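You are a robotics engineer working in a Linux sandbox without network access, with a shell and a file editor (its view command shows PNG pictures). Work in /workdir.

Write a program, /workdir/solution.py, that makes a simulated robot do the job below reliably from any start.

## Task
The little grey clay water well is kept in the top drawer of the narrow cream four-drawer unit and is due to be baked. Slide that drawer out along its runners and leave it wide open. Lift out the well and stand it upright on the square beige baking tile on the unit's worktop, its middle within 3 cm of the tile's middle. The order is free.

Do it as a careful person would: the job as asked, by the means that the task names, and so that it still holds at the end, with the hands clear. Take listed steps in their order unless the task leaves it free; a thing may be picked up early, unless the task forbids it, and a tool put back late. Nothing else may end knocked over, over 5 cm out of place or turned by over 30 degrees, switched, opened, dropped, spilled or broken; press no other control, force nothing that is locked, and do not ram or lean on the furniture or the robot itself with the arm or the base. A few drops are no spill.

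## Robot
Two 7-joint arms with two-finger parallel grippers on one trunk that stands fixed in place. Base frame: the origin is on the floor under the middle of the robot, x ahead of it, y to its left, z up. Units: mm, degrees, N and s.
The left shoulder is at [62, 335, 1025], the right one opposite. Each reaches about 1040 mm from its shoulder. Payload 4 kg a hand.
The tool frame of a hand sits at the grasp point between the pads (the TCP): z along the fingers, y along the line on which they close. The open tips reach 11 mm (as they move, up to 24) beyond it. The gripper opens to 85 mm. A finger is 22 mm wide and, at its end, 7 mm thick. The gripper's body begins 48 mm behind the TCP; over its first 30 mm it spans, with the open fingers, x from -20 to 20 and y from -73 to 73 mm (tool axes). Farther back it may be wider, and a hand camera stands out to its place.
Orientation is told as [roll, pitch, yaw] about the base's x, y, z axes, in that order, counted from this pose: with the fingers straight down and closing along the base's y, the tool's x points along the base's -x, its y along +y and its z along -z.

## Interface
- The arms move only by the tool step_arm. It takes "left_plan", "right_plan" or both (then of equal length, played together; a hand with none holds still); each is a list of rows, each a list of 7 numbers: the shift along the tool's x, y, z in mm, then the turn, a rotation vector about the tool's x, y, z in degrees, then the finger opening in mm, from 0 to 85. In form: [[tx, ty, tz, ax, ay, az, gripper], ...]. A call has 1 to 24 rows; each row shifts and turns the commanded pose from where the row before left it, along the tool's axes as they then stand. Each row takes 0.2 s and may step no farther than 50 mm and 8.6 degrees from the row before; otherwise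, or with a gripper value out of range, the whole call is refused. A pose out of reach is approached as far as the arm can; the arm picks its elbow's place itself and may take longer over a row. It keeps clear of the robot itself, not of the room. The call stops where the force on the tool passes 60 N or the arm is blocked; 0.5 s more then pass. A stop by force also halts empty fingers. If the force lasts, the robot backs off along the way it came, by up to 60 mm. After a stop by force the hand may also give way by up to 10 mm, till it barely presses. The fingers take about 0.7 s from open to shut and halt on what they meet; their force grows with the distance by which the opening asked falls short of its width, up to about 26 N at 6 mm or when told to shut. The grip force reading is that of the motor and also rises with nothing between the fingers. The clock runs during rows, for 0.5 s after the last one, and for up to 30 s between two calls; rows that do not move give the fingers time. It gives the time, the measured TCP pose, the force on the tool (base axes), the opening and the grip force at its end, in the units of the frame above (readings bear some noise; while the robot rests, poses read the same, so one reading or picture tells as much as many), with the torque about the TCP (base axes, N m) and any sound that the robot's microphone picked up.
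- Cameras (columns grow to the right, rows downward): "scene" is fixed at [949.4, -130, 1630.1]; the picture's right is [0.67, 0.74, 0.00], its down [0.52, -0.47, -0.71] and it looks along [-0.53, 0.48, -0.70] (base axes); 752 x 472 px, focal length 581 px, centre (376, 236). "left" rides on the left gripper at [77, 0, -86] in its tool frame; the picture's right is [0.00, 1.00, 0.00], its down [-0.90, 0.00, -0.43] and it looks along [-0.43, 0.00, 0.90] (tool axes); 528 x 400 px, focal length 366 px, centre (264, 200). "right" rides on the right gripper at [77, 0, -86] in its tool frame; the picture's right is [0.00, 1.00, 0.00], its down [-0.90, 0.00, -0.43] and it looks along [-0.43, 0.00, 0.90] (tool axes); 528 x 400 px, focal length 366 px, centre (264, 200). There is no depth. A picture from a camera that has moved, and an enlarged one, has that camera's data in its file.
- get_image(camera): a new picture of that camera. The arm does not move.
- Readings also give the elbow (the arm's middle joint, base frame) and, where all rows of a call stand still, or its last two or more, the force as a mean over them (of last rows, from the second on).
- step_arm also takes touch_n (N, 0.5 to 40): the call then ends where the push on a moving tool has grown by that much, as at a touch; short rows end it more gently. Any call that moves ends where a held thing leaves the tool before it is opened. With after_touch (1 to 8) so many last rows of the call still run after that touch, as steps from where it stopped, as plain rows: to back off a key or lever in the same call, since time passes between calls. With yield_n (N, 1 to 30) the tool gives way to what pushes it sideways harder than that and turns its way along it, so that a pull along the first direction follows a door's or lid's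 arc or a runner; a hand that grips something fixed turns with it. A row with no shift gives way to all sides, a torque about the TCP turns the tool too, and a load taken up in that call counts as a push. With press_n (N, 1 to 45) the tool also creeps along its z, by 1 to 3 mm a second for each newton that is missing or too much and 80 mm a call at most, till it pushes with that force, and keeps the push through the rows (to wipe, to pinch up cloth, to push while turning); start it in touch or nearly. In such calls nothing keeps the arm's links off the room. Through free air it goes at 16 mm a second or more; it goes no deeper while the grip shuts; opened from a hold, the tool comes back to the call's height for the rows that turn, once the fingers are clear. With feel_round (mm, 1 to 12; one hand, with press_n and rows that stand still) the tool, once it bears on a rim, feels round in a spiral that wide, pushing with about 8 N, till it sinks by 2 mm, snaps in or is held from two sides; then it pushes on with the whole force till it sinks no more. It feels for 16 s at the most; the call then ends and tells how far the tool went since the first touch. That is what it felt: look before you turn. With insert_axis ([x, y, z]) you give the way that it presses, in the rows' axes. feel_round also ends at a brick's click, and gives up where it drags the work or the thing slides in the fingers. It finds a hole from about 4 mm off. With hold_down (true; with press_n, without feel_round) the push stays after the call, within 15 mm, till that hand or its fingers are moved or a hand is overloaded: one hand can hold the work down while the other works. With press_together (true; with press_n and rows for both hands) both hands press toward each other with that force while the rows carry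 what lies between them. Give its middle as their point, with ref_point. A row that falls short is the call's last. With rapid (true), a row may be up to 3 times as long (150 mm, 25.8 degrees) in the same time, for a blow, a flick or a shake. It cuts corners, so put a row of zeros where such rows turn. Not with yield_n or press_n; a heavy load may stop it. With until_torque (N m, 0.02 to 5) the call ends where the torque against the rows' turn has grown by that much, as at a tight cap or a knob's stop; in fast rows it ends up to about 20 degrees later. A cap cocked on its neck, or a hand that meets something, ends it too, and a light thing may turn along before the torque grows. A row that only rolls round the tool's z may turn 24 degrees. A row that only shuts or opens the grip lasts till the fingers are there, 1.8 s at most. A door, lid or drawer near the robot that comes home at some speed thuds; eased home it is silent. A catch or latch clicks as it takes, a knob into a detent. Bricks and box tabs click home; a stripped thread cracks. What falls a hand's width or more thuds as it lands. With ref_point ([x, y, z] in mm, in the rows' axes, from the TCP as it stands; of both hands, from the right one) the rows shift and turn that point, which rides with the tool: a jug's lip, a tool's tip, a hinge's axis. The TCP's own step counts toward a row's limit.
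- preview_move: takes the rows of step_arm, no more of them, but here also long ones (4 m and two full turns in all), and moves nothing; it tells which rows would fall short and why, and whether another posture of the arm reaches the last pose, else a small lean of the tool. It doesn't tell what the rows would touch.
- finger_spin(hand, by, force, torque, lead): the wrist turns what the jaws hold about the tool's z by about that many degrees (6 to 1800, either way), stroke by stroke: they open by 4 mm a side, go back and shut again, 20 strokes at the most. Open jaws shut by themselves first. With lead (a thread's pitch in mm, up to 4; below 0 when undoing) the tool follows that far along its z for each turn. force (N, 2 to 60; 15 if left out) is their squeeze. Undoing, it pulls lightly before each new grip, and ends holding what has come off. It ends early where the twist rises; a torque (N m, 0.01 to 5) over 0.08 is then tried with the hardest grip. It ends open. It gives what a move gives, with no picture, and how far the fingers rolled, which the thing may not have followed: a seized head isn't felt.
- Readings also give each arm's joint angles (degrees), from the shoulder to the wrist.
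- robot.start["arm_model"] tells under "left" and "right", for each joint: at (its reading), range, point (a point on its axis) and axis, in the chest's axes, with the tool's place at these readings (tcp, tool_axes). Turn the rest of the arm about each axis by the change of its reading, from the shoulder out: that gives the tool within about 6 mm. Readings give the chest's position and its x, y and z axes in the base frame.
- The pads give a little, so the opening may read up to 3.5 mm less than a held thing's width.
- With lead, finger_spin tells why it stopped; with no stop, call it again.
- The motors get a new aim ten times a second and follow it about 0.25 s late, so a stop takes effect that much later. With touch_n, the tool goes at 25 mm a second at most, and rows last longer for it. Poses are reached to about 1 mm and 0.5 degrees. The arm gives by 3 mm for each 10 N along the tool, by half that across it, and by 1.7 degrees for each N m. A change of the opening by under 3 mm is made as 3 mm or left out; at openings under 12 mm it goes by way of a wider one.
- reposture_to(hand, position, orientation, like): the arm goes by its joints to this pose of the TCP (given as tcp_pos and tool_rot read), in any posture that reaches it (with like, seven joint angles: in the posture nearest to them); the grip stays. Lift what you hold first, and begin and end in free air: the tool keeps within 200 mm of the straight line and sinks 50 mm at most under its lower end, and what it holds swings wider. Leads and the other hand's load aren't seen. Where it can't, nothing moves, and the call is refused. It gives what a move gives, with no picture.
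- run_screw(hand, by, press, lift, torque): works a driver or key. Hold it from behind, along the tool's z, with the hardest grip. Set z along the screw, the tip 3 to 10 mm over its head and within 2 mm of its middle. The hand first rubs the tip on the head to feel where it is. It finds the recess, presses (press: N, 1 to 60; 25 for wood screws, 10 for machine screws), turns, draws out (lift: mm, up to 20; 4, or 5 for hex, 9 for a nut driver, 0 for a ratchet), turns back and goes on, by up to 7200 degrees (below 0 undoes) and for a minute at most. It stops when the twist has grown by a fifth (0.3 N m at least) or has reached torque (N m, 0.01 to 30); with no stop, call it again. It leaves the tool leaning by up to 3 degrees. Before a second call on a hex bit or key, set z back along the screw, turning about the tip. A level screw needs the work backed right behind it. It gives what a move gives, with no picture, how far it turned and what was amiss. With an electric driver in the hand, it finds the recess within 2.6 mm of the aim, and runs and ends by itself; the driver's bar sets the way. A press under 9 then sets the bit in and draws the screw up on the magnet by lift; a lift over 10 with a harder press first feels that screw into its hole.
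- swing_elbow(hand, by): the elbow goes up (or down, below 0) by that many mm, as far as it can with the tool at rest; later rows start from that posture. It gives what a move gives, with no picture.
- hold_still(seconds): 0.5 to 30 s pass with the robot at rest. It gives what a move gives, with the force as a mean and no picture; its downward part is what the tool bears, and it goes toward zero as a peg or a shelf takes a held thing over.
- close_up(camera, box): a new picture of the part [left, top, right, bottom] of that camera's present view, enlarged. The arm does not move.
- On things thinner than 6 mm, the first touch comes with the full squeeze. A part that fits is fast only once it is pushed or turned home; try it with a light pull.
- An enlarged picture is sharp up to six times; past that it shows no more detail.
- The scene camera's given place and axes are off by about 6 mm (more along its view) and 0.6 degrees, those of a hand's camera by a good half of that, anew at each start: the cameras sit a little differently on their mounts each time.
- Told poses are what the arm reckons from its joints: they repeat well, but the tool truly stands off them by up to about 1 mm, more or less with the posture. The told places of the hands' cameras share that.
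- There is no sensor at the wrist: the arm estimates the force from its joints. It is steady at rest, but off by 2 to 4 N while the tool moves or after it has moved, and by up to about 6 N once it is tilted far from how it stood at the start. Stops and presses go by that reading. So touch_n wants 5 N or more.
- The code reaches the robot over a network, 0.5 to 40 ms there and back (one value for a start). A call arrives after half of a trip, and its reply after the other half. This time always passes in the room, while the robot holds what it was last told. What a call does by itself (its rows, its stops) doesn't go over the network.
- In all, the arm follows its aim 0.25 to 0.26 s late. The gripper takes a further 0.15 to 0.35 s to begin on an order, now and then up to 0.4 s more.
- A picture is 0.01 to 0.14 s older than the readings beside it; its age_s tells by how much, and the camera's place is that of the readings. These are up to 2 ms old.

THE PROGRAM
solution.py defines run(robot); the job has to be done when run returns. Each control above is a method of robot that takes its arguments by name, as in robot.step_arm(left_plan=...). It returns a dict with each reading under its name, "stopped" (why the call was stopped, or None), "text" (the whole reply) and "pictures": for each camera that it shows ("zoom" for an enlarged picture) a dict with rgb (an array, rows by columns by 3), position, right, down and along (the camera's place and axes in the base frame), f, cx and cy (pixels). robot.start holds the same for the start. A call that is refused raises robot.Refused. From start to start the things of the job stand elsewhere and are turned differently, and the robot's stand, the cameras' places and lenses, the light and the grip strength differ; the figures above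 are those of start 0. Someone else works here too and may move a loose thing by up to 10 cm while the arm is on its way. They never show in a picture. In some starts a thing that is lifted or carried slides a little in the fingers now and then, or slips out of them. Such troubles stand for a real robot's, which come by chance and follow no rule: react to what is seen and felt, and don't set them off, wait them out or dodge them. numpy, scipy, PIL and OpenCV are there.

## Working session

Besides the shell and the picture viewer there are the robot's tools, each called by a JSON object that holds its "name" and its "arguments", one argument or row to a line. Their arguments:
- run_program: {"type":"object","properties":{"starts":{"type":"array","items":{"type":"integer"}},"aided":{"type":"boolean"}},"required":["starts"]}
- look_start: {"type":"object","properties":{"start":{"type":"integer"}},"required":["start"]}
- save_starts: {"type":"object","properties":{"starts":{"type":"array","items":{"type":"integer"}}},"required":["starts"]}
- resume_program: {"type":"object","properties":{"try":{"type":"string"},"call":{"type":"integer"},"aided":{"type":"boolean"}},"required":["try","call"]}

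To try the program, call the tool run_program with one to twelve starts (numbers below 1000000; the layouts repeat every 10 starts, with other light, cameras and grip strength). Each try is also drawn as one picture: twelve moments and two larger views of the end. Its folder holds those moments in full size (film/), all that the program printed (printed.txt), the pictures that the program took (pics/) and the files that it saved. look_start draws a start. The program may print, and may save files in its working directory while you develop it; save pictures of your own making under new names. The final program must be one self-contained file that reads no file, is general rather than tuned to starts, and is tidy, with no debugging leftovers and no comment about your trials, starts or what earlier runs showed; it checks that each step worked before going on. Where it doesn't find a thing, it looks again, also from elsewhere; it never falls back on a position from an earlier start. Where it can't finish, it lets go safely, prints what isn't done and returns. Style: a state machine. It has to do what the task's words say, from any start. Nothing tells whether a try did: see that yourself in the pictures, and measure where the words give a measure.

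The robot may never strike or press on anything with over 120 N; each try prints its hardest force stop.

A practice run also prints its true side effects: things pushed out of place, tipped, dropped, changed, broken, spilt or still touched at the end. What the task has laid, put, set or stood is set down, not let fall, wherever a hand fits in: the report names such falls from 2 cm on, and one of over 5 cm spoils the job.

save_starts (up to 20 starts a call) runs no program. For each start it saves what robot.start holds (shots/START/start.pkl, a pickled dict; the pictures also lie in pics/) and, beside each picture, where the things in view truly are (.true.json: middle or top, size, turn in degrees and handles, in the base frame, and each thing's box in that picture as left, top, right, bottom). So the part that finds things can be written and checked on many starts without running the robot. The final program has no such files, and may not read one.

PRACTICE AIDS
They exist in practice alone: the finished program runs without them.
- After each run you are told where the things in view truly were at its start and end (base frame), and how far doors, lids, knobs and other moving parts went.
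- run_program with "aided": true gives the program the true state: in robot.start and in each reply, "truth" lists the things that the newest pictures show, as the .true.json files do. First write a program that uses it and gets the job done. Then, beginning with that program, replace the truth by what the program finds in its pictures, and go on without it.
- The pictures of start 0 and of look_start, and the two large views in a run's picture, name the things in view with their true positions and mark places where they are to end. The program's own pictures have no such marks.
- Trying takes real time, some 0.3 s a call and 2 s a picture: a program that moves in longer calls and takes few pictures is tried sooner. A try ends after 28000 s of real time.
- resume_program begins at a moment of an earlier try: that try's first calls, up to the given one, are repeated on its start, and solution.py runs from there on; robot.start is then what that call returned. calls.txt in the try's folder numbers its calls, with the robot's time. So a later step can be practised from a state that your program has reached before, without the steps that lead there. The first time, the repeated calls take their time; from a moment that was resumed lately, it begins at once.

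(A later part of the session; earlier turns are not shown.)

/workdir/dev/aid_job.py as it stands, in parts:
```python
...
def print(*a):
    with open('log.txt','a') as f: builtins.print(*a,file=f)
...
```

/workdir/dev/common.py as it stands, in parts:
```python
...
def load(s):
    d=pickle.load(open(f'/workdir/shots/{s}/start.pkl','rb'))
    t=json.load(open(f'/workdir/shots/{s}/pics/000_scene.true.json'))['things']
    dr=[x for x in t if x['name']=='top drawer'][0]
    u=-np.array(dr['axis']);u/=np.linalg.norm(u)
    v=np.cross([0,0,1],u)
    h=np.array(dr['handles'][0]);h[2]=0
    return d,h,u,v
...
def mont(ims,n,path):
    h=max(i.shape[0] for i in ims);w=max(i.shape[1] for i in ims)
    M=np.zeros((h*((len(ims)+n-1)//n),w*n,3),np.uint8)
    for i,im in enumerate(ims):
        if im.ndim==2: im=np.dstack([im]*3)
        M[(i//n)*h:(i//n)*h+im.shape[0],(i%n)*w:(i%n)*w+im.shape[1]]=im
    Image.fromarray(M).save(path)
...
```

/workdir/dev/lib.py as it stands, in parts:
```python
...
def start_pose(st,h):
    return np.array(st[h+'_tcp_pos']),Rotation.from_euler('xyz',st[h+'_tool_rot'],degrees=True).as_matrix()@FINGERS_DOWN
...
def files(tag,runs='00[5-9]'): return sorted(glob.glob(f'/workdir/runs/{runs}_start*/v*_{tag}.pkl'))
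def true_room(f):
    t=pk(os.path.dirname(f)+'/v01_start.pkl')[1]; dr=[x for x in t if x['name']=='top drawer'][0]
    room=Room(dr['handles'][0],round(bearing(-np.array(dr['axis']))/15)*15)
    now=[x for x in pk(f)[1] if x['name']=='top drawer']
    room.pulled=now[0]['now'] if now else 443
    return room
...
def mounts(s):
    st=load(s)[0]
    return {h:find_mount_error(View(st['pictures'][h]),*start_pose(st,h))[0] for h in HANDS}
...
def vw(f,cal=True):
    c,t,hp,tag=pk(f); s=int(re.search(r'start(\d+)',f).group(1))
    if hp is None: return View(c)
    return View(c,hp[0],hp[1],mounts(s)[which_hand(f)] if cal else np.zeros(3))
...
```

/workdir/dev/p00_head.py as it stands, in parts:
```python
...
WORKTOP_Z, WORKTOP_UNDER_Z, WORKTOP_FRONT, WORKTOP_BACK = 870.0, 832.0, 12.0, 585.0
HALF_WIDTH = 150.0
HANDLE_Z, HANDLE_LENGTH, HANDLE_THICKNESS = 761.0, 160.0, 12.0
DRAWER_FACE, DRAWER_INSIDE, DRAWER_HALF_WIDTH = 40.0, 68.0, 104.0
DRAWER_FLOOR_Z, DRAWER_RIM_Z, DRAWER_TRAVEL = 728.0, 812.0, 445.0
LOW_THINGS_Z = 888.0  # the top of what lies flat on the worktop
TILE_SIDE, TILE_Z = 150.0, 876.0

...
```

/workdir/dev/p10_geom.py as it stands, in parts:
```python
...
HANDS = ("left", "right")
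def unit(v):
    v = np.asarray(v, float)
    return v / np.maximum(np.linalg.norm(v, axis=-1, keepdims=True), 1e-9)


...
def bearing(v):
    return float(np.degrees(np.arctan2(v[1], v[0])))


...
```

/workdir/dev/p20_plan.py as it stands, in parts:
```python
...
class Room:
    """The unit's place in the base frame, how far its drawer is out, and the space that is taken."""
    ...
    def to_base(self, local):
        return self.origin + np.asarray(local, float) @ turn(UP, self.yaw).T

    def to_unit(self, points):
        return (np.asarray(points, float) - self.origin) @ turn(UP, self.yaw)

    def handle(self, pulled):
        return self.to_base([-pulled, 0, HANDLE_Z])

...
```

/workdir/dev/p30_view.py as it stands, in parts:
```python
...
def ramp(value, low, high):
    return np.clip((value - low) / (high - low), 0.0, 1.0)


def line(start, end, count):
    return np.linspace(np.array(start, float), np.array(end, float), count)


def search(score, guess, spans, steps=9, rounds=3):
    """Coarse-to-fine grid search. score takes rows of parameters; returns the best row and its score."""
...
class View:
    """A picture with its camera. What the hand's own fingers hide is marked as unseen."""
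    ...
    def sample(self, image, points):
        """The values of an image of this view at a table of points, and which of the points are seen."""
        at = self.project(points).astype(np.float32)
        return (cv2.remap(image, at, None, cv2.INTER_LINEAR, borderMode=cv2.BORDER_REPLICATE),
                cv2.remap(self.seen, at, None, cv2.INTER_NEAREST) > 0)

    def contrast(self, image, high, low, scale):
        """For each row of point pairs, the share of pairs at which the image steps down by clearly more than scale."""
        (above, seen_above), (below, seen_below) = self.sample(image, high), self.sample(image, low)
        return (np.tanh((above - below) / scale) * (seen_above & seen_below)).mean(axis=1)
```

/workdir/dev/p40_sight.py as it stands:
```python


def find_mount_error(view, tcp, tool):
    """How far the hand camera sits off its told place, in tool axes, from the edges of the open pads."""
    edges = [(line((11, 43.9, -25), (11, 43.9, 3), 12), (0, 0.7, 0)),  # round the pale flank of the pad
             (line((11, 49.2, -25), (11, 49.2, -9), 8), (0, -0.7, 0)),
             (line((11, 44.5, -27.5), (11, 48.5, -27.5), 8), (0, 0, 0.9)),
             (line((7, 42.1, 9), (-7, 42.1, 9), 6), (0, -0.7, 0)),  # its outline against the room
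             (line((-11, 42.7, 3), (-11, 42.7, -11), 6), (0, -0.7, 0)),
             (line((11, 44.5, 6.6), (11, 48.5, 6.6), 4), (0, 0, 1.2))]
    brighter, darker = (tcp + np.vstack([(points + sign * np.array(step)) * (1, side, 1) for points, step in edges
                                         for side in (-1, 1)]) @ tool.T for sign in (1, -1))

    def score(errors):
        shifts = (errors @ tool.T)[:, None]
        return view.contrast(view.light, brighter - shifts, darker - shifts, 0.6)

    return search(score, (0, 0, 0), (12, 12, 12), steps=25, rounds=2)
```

View /tmp/a.png

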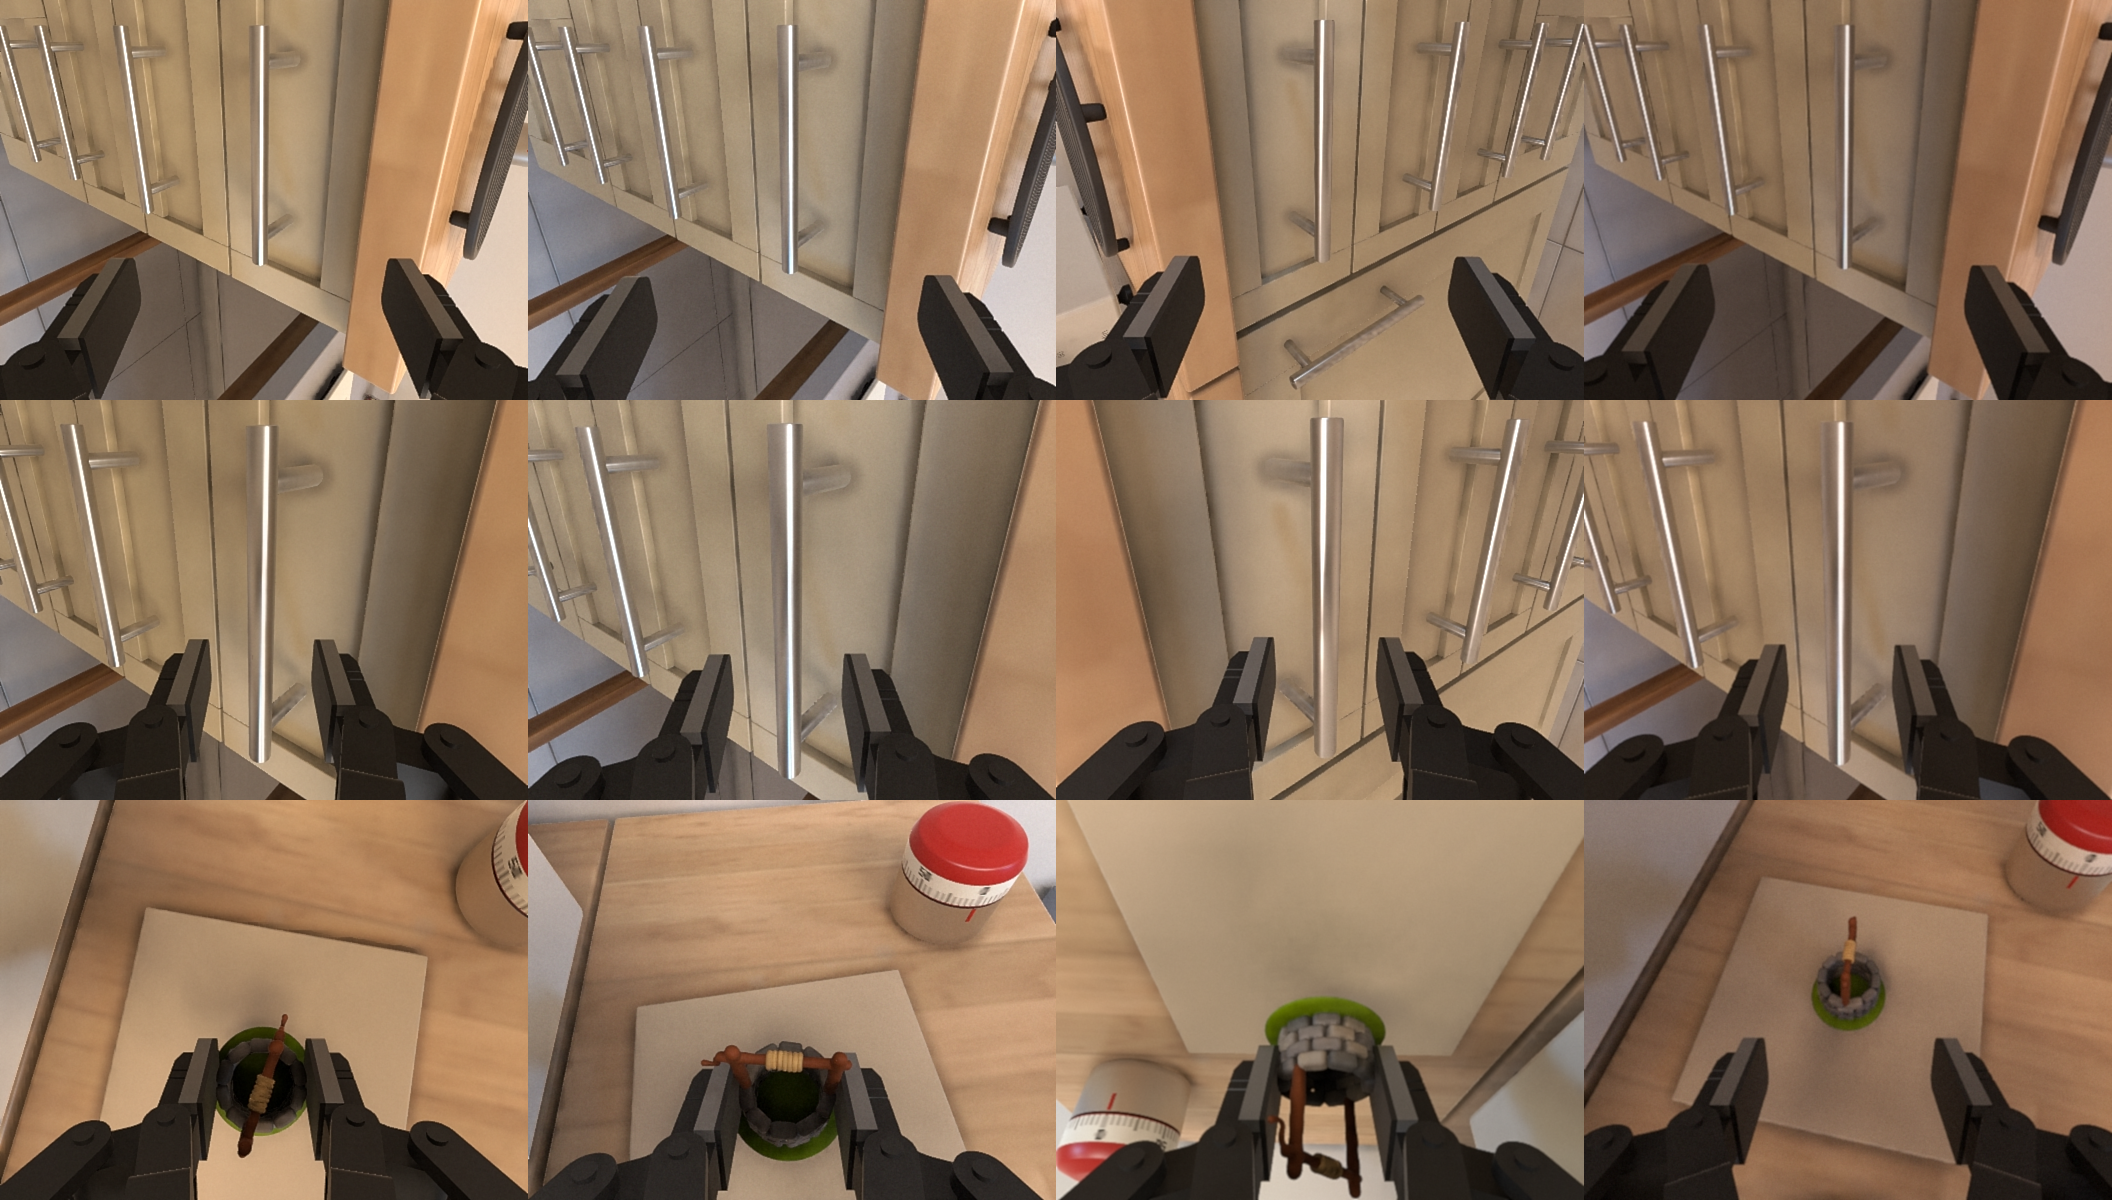

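```bash
cd /workdir/dev && cat >> p40_sight.py <<'EOF'


def placed(points, rows):
    """The points, turned about the upright axis and shifted by each row of (x, y, degrees)."""
    angles = np.radians(rows[:, 2:3])
    x, y, z = np.asarray(points, float).T
    return np.stack([rows[:, 0:1] + x * np.cos(angles) - y * np.sin(angles),
                     rows[:, 1:2] + x * np.sin(angles) + y * np.cos(angles), z + 0 * angles], axis=-1)


def level_grid(xs, ys, z):
    x, y = np.meshgrid(xs, ys)
    return np.stack([x, y, np.full(x.shape, z)], axis=-1)


def find_unit(views):
    """The unit's place (x, y, yaw), from the front right corner of the wooden worktop, and how well it fits."""
    cell = 8.0
    xs, ys = np.arange(-200, 1600, cell), np.arange(-1100, 1300, cell)
    total, count = np.zeros((2, len(ys), len(xs)), np.float32)
    for view in views:
        excess = view.redness - np.percentile(view.redness, 15)
        wood = (ramp(excess, 0.07, 0.12) * ramp(view.yellowness, 0.14, 0.2) * (excess < 0.36)).astype(np.float32)
        (top, seen), (under, _) = (view.sample(wood, level_grid(xs, ys, z)) for z in (WORKTOP_Z, WORKTOP_UNDER_Z + 3))
        total += (2 * np.minimum(top, under) - 1) * seen
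        count += seen
    footprint = total / np.maximum(count, 1)

    front = np.arange(-HALF_WIDTH + 10, 500, 20.0)
    flank = np.arange(WORKTOP_FRONT + 10, WORKTOP_BACK, 16.0)

    def outline(depths):
        return np.array([(WORKTOP_FRONT + depth, v, 0) for depth in depths for v in front]
                        + [(u, depth - HALF_WIDTH, 0) for depth in depths for u in flank])

    def score(rows, depths):
        values = [cv2.remap(footprint, ((placed(outline(sign * np.array(depths)), rows)[..., :2] - (xs[0], ys[0]))
                                        / cell).astype(np.float32), None, cv2.INTER_LINEAR) for sign in (1, -1)]
        return (values[0] - values[1]).mean(axis=1) / 2

    places = level_grid(np.arange(250, 1000, 25), np.arange(-700, 701, 25), 0).reshape(-1, 3)
    rough = []
    for yaw in range(-100, 101, 5):
        scores = score(places + (0, 0, yaw), (25, 50))
        rough.append((scores.max(), *places[np.argmax(scores), :2], yaw))
    return search(lambda rows: score(rows, (4, 12, 24)), max(rough)[1:], (40, 40, 6), steps=13)


def find_handle(view, room):
    """The handle's place (x, y, yaw), from the steel bar against the cream front, and how well it fits."""
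    sight = room.to_unit(view.position) - (-room.pulled, 0, HANDLE_Z)
    across = unit(np.cross(sight, (0, 1, 0)))
    bar = line((0, -70, HANDLE_Z), (0, 70, HANDLE_Z), 20)
    ends = np.array([(0, side, 0) for side in (-1, 1) for _ in range(10)])
    end_middles = (0, 0, HANDLE_Z) + np.tile(line(-3 * across, 3 * across, 10), (2, 1))
    steel = np.vstack([bar + 3.5 * across, bar - 3.5 * across, end_middles + ends * (HANDLE_LENGTH / 2 - 3)])
    cream = np.vstack([bar + 8.5 * across, bar - 8.5 * across, end_middles + ends * (HANDLE_LENGTH / 2 + 7)])
    return search(lambda rows: view.contrast(view.yellowness, placed(cream, rows), placed(steel, rows), 0.1),
                  (*room.handle(room.pulled)[:2], room.yaw), (36, 36, 5), steps=19)


def find_drawer(view, room):
    """The place (x, y, yaw) of the open drawer's handle, from the inner edges of the rim, and how well they fit."""
    far = room.pulled - 30
    edges = [(line((DRAWER_INSIDE + 10, side * DRAWER_HALF_WIDTH, DRAWER_RIM_Z),
                   (far, side * DRAWER_HALF_WIDTH, DRAWER_RIM_Z), 24), (0, 2 * side, 0)) for side in (-1, 1)]
    edges += [(line((DRAWER_INSIDE, -90, DRAWER_RIM_Z), (DRAWER_INSIDE, 90, DRAWER_RIM_Z), 24), (-2, 0, 0))]
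    rim, wall = (np.vstack([points + sign * np.array(step) for points, step in edges]) for sign in (1, -1))
    return search(lambda rows: view.contrast(view.light, placed(rim, rows), placed(wall, rows), 0.3),
                  (*room.handle(room.pulled)[:2], room.yaw), (12, 12, 2), steps=13)


def find_tile(view, room):
    """The tile's place (x, y, yaw), from its pale edges against the wood, and the share of its outline that shows."""
    def outline(half):
        side = line((half, -TILE_SIDE / 2 + 8, TILE_Z), (half, TILE_SIDE / 2 - 8, TILE_Z), 12)
        return placed(side, np.array([(0, 0, yaw) for yaw in (0, 90, 180, 270)])).reshape(-1, 3)

    def score(rows, gaps):
        return np.mean([view.contrast(warmth, placed(outline(TILE_SIDE / 2 + gap), rows),
                                      placed(outline(TILE_SIDE / 2 - gap), rows), 0.08) for gap in gaps], axis=0)

    warmth = view.redness + view.yellowness
    warmth = cv2.GaussianBlur(np.minimum(warmth, 0.8), (0, 0), 1.0)
    reach = TILE_SIDE / 2 - 10
    places = room.to_base(level_grid(np.arange(WORKTOP_FRONT + reach, WORKTOP_BACK - reach, 8),
                                     np.arange(-HALF_WIDTH + reach, HALF_WIDTH - reach + 1, 8), 0).reshape(-1, 3))
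    rows = np.vstack([places + (0, 0, room.yaw + yaw) for yaw in range(-45, 45, 6)])
    rough = rows[np.argmax(score(rows, (10,)))]
    return search(lambda rows: score(rows, (2.5, 6)), rough, (12, 12, 6))


def find_trivet(view, room):
    """The middle of the darkest round patch of the trivet's size on the worktop."""
    points = room.to_base(level_grid(np.arange(WORKTOP_FRONT, WORKTOP_BACK, 5), np.arange(-HALF_WIDTH, HALF_WIDTH, 5),
                                     LOW_THINGS_Z - 4))
    light, seen = view.sample(view.light, points)
    dark = (ramp(np.percentile(light, 75) - light, 0.4, 0.7) * seen).astype(np.float32)
    disc = cv2.getStructuringElement(cv2.MORPH_ELLIPSE, (2 * int(TRIVET_RADIUS / 5) + 1,) * 2).astype(np.float32)
    share = cv2.filter2D(dark, -1, disc / disc.sum(), borderType=cv2.BORDER_CONSTANT)
    return points[np.unravel_index(np.argmax(share), share.shape)], float(share.max())
EOF
sed -i 's/^TILE_SIDE, TILE_Z = 150.0, 876.0/TILE_SIDE, TILE_Z, TRIVET_RADIUS = 150.0, 876.0, 90.0/' p00_head.py
cat > c4.py <<'EOF'
from lib import *
def err(r,p,room,pulled=0): return np.array([*(room.to_unit([p[0],p[1],0])[:2]+[pulled,0]),(p[2]-room.yaw+180)%360-180])
print('unit/tile/trivet from the scene')
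for s in range(20):
    st,h,u,v=load(s); room=Room(h,round(bearing(u)/15)*15); V=View(st['pictures']['scene']); t=time.time()
    p,sc=find_unit([V]); t=time.time()-t; r=Room(p,p[2])
    vs=[View(st['pictures'][k],start_pose(st,k),85,mounts(s)[k]) for k in HANDS]
    p2,sc2=find_unit([V]+vs); p3,sc3=find_unit(vs)
    tl,ts=find_tile(V,r); tv,tvs=find_trivet(V,r)
    print(s,err(r,p,room),'%.2f'%sc,'all',err(r,p2,room),'%.2f'%sc2,'hands',err(r,p3,room),'%.2f'%sc3,'tile',err(r,tl,r)-[335,35,0],'%.2f'%ts,'triv',r.to_unit(tv)[:2],'%.2f'%tvs,'%.1fs'%t)
rng=np.random.default_rng(0)
for tag,fn,sp in(('handle',find_handle,20),('handle2',find_handle,8),('drawer',find_drawer,5)):
    print(tag)
    for f in files(tag):
        room=true_room(f); r=Room(room.origin+rng.uniform(-sp,sp,3),room.yaw+rng.uniform(-sp,sp)/10); r.pulled=room.pulled
        p,sc=fn(vw(f),r); print('  ',f[14:25],err(r,p,room,room.pulled),'%.2f'%sc,end='')
    print()
for tag in('over','after','lifted'):
    print(tag)
    for f in files(tag):
        room=true_room(f); p,sc=find_tile(vw(f),room); print('  ',f[14:29],err(room,p,room)-[335,35,0],'%.2f'%sc,end='')
    print()
EOF
python c4.py
```

```text
unit/tile/trivet from the scene
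0 [ 0.2 14.3 -0.6] 0.75 all [-1.1 14.9 -0.7] 0.69 hands [161.2 369.  -90.9] 0.35 tile [  0.3 -22.6   3. ] 0.94 triv [142. -20.] 0.79 0.5s
1 [ 6.7 19.1  0.5] 0.77 all [ 4.5 18.9  0.6] 0.69 hands [154.8 390.2 -89.5] 0.41 tile [ 9.4 -8.9  3. ] 0.88 triv [147. -10.] 0.76 0.4s
2 [ 4.2 45.   0. ] 0.67 all [ 3.1 13.8 -0.2] 0.59 hands [-4.1 -0.8 -0. ] 0.48 tile [  9.5 -34.7   3. ] 0.71 triv [147. -35.] 0.84 0.5s
3 [-2.8 -4.3 -1. ] 0.61 all [-4.2 -4.8 -0.8] 0.61 hands [-3.8 -0.9  0.1] 0.45 tile [ 4.7 -2.9  3.3] 0.84 triv [147.  -0.] 0.68 0.5s
4 [ 0.9 14.2 -0.3] 0.72 all [-0.8 14.8 -0.3] 0.70 hands [162.6 353.  -91.3] 0.32 tile [ 1.3 -6.7  3.6] 0.92 triv [147. -10.] 0.80 0.5s
5 [-3.9 16.7  0. ] 0.78 all [-3.9 16.7  0. ] 0.74 hands [-10.6   4.7   0.2] 0.41 tile [ -1.7 -24.3   2.7] 0.90 triv [142. -25.] 0.93 0.5s
6 [-1.9 15.   0. ] 0.69 all [-1.9 15.   0. ] 0.68 hands [-1.9  1.1  0. ] 0.39 tile [  0.6 -21.9   2.7] 0.83 triv [142. -20.] 0.72 0.5s
7 [-22.   7.  -0.] 0.58 all [-13.9   7.    0. ] 0.61 hands [-12.8   5.    0.4] 0.30 tile [11.3  2.1  3.6] 0.84 triv [152.   0.] 0.82 0.5s
8 [-7.2 22.8  1.5] 0.44 all [-10.8   7.8   0.3] 0.49 hands [-12.    1.1  -0. ] 0.42 tile [  4.4 -26.3   2. ] 0.78 triv [142. -20.] 0.98 0.4s
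9 [ 0.7 27.2 -0.7] 0.73 all [-0.3 25.8 -0.3] 0.68 hands [ 183.   132.9 -116.7] 0.21 tile [ -1.  -21.2   3.3] 0.96 triv [142. -20.] 0.87 0.4s
10 [ 0.2 21.8 -0.1] 0.81 all [-0.7 20.8  0.1] 0.79 hands [156.4 436.4 -89.9] 0.33 tile [  1.  -26.1   2.7] 0.88 triv [142. -25.] 0.68 0.4s
11 [-4.7 21.8 -0.6] 0.77 all [-5.1 21.  -0.3] 0.74 hands [156.6 452.5 -90. ] 0.45 tile [  2.8 -14.6   3.1] 0.89 triv [147. -15.] 0.70 0.4s
12 [-4.1 37.2 -0. ] 0.72 all [-4.1 37.2 -0. ] 0.66 hands [-3.9 -3.   0. ] 0.47 tile [ -0.8 -31.7   2.4] 0.90 triv [142. -30.] 0.88 0.4s
13 [-3.2 19.3  0.6] 0.69 all [-2.6 17.6  0.8] 0.68 hands [158.4 357.9 -90. ] 0.37 tile [  6.7 -20.4   3. ] 0.88 triv [147. -20.] 0.78 0.4s
14 [-19.9  -2.3   0.8] 0.81 all [-16.4  -3.    1.1] 0.69 hands [158.4 285.2 -90.1] 0.39 tile [-2.8 -9.7  2.7] 0.91 triv [142.  -5.] 0.76 0.4s
15 [ 4.1 21.9 -0.2] 0.68 all [ 3.9 21.1 -0. ] 0.63 hands [158.  448.6 -90. ] 0.40 tile [  8.7 -28.1   2.9] 0.84 triv [147. -25.] 0.74 0.4s
16 [ 6.1 31.1 -0. ] 0.70 all [-2.  30.6  0. ] 0.62 hands [151.9 389.2 -90. ] 0.41 tile [  3.  -36.7   2.7] 0.82 triv [142. -35.] 0.72 0.4s
17 [ 4.2  6.4 -1.1] 0.65 all [ 2.5  6.7 -1.2] 0.60 hands [156.1 341.1 -90. ] 0.31 tile [ 5.7 -0.9  3.3] 0.84 triv [147.   0.] 0.71 0.4s
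18 [-12.  25.  -0.] 0.82 all [-12.  25.   0.] 0.73 hands [-3.9  0.8  0. ] 0.42 tile [ 10.1 -29.    3. ] 0.77 triv [152. -25.] 0.98 0.4s
19 [-13.8   9.9   0.5] 0.79 all [-11.5   8.7   0.6] 0.73 hands [177.3 295.3 -97.5] 0.21 tile [  1.3 -12.2   2.7] 0.93 triv [142. -10.] 0.69 0.5s
handle
   005_start0/ [-2.2  4.7 -0.8] 0.69   005_start0/ [-2.8  9.9 -2.9] 0.38   005_start7/ [-1.   2.9 -0.4] 0.71   005_start7/ [  5.9 -12.6  -2.5] 0.35   006_start1/ [-1.8  5.6 -0.2] 0.71   006_start1/ [  4.7 -12.9  -1.6] 0.30   006_start15 [-2.6  5.2  0.8] 0.71   006_start15 [ 3.1 17.9  1.7] 0.30   006_start2/ [-1.1  0.7 -0.1] 0.74   006_start2/ [ 4.6 -0.3  0.2] 0.59   006_start3/ [-0.2  5.3 -0.1] 0.74   006_start3/ [  5.8 -13.3  -1.4] 0.38   006_start4/ [-1.1  0.1 -0.8] 0.74   006_start4/ [ 15.1 -19.3  -0.8] 0.51   006_start6/ [-3.1  1.4 -0.3] 0.68   006_start6/ [-3.8  6.   0.2] 0.31   006_start8/ [-1.8  1.   0.2] 0.69   006_start8/ [ 15.5 -19.3  -0.5] 0.41   006_start9/ [0.5 3.7 0.5] 0.73   006_start9/ [  6.2 -13.9  -1.6] 0.35   007_start11 [-2.5  0.5 -0.6] 0.73   007_start11 [ 15.  -21.   -1.4] 0.42   007_start12 [-2.  -4.7  0.4] 0.71   007_start12 [ 4.2 -5.3  0.5] 0.61   007_start16 [-0.7  1.8 -0.3] 0.70   007_start16 [  6.4 -14.   -2. ] 0.34   007_start18 [-1.4 -0.4 -0.7] 0.73   007_start18 [ 5.7 12.9  0.8] 0.36
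handle2
   005_start0/ [-3.1  3.8 -0.8] 0.71   005_start7/ [-0.2  5.9 -0.5] 0.72   006_start1/ [-1.1  5.6 -0.3] 0.71   006_start15 [-2.9  4.7  0.4] 0.69   006_start2/ [-1.8  0.2 -0. ] 0.68   006_start3/ [-0.2  5.3  0.1] 0.72   006_start4/ [-2.6 -1.8 -0.3] 0.71   006_start6/ [-3.2  2.1 -0.3] 0.71   006_start8/ [-2.1 -4.   0.4] 0.64   006_start9/ [0.7 5.4 0.5] 0.72   007_start11 [-1.8 -0.5 -0.6] 0.71   007_start12 [-2.2 -6.2  1.3] 0.62   007_start16 [-1.   3.2 -0.3] 0.70   007_start18 [-1.7 -5.3 -1.4] 0.67
drawer
   005_start0/ [ 4.7  3.6 -0.1] 0.52   005_start7/ [ 6.3 -5.2  0.1] 0.48   006_start1/ [ 5.1 -2.9 -0.1] 0.51   006_start15 [ 4.8  3.1 -0.1] 0.45   006_start2/ [ 7.5  1.8 -0.1] 0.50   006_start3/ [5.6 3.1 0.1] 0.53   006_start4/ [-9.   2.6  0.2] 0.36   006_start6/ [6.6 3.2 0.1] 0.50   006_start8/ [7.3 1.8 0.4] 0.50   006_start9/ [ 6.7 -5.7  0.4] 0.48   007_start11 [ 9.4  4.9 -0.3] 0.57   007_start12 [10.  -4.3 -0.1] 0.53   007_start16 [ 9.2 -0.3  0.4] 0.54   007_start18 [ 7.9 -2.7 -0.3] 0.54
over
   005_start0/v11_ [16.5 -1.3  2.4] 0.50   005_start7/v11_ [ 0.  -1.9  4.5] 0.46   006_start15/v11 [-249.2  -17.4  -14. ] 0.16   006_start15/v19 [-0.2 -2.1  2.4] 0.47   006_start3/v11_ [-163.   -58.8    1.6] 0.50   006_start3/v19_ [0.3 1.  4.6] 0.53   006_start4/v11_ [-11.   -6.    0.2] 0.43   006_start4/v20_ [-3.6 -1.2  1.9] 0.52   006_start9/v11_ [2.  0.7 2.7] 0.57   007_start11/v13 [-6.6 -0.   3. ] 0.44   007_start11/v21 [-1.  -1.   3.6] 0.53   007_start12/v13 [-1.9 -1.9  3.3] 0.49   007_start16/v13 [-3.3 -1.8  3.1] 0.71   007_start16/v21 [ 0.4 -2.2  5. ] 0.50   007_start18/v13 [-1.8  0.6  2.5] 0.47
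after
   005_start0/v14_ [ 0.1 -1.3  2.7] 0.64   005_start7/v14_ [-0.9  0.6  3.2] 0.34   006_start15/v14 [-234.2   44.2   15.1] 0.19   006_start15/v22 [-0.3 -2.1  2.8] 0.38   006_start3/v14_ [-3.7  3.   4.9] 0.60   006_start3/v22_ [ 0.1 -0.6  5.5] 0.61   006_start4/v14_ [-10.4  -6.5   0.8] 0.59   006_start4/v23_ [-5.4 -1.2  2.7] 0.69   006_start9/v14_ [ 2.  -0.2  3.1] 0.61   007_start11/v15 [-178.2  -23.8   15.3] 0.38   007_start11/v23 [-1.6 -0.4  3.3] 0.70   007_start12/v15 [-0.3 -1.1  2.1] 0.77   007_start16/v15 [-165.1  -22.2   18.7] 0.44   007_start16/v23 [ 0.  -1.   3.5] 0.74   007_start18/v15 [-1.4  0.   3.3] 0.74
lifted
   005_start0/v10_ [-281.9 -120.   -53.5] 0.00   005_start7/v10_ [-176.8  -57.9  -32.5] 0.33   006_start15/v10 [-274.9 -136.9  -53.5] 0.00   006_start15/v18 [-194.8  -21.6  -27.3] 0.40   006_start3/v10_ [-281.9 -120.   -53.5] 0.00   006_start3/v18_ [-230.3  -29.7    9. ] 0.19   006_start4/v10_ [-180.5 -125.5  -25. ] 0.13   006_start4/v19_ [-224.3  -26.5   17.4] 0.24   006_start9/v10_ [-275.6 -120.2  -39. ] 0.03   007_start11/v12 [-281.9 -120.   -53.5] 0.00   007_start11/v20 [-208.7  -25.3    0.3] 0.32   007_start12/v12 [-191.9  -17.2  -21.6] 0.32   007_start16/v12 [-155.8  -52.8   -1.1] 0.44   007_start16/v20 [-195.1  -19.   -26.9] 0.35   007_start18/v12 [-190.7  -16.6  -34.8] 0.33
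```

```bash
cd /workdir/dev && cat > c5.py <<'EOF'
from lib import *
# profiles across the drawer's rim and floor edges, and along the handle
def prof(tag,runs,mk,offs,img='light'):
    out=[]
    for f in files(tag,runs):
        if 'left_handle' in f: continue
        v=vw(f); r=true_room(f); P=np.array([r.to_base(mk(o,r)) for o in offs]); a,seen=v.sample(getattr(v,img),P)
        if seen.mean()<.6: continue
        m=np.array([np.median(x[s]) if s.any() else np.nan for x,s in zip(a,seen)]); d=np.nan_to_num(np.gradient(m))
        out.append((round(offs[d.argmax()],1),round(offs[d.argmin()],1)))
    return np.array(out).T
o=np.arange(95,130,.5)
for sd in(1,-1):
    print('rim side',sd,'(rise,fall)\n',prof('drawer','007',lambda o,r:line((120-r.pulled,sd*o,812),(-40,sd*o,812),30),o))
    print('floor side',sd,'\n',prof('drawer','007',lambda o,r:line((120-r.pulled,sd*o,728),(-40,sd*o,728),30),np.arange(95,116,.5)))
print('front rim\n',prof('drawer','00[567]',lambda o,r:line((o-r.pulled,-80,812),(o-r.pulled,80,812),30),np.arange(50,90,.5)))
print('front floor\n',prof('drawer','00[567]',lambda o,r:line((o-r.pulled,-80,728),(o-r.pulled,80,728),30),np.arange(60,90,.5)))
for sd in(1,-1): print('handle end',sd,'\n',prof('handle','00[567]',lambda o,r:line((-2,sd*o,759),(2,sd*o,763),8),np.arange(60,100,.5),'yellowness')[0])
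ims=[]
for s in (2,7,12):
    st=load(s)[0]; v=View(st['pictures']['scene']); ex=v.redness-np.percentile(v.redness,15)
    ims+=[v.rgb,np.dstack([ramp(ex,.07,.12)*ramp(v.yellowness,.14,.2)*255,ramp(ex,0,.25)*255,ramp(ex,0,.25)*255]).astype(np.uint8)]
mont(ims,2,'/tmp/a.png')
EOF
python c5.py
```

```text
rim side 1 (rise,fall)
 [[101.5  99.5 100.   99.5]
 [113.  111.5 112.  112. ]]
floor side 1 
 [[107.5 104.5 105.5 105. ]
 [105.  102.5 102.  102. ]]
rim side -1 (rise,fall)
 [[100.  129.5 102.  102. ]
 [112.  124.  113.  128.5]]
floor side -1 
 [[104.  108.  107.5 109. ]
 [102.  105.5 104.5 106. ]]
front rim
 [[62.  63.5 62.  62.  67.5 66.5 64.5 63.5 66.  64.  66.5 67.  66.  65. ]
 [72.5 74.  73.  72.5 50.  73.5 71.5 74.5 75.5 74.5 77.5 78.  77.  76. ]]
front floor
 [[68.5 69.5 68.  68.5 71.5 69.  68.  70.  71.5 70.  69.  69.5 69.  68. ]
 [65.5 67.  66.  66.  69.  66.5 65.5 68.  69.  67.5 67.  67.  66.5 65. ]]
handle end 1 
 [85.  85.  86.5 86.  79.5 85.5 79.  83.5 80.  84.  79.  78.5 82.5 78. ]
handle end -1 
 [80.  79.5 78.5 78.5 85.  78.5 86.  80.5 84.  80.  86.  86.5 81.  86.5]
```

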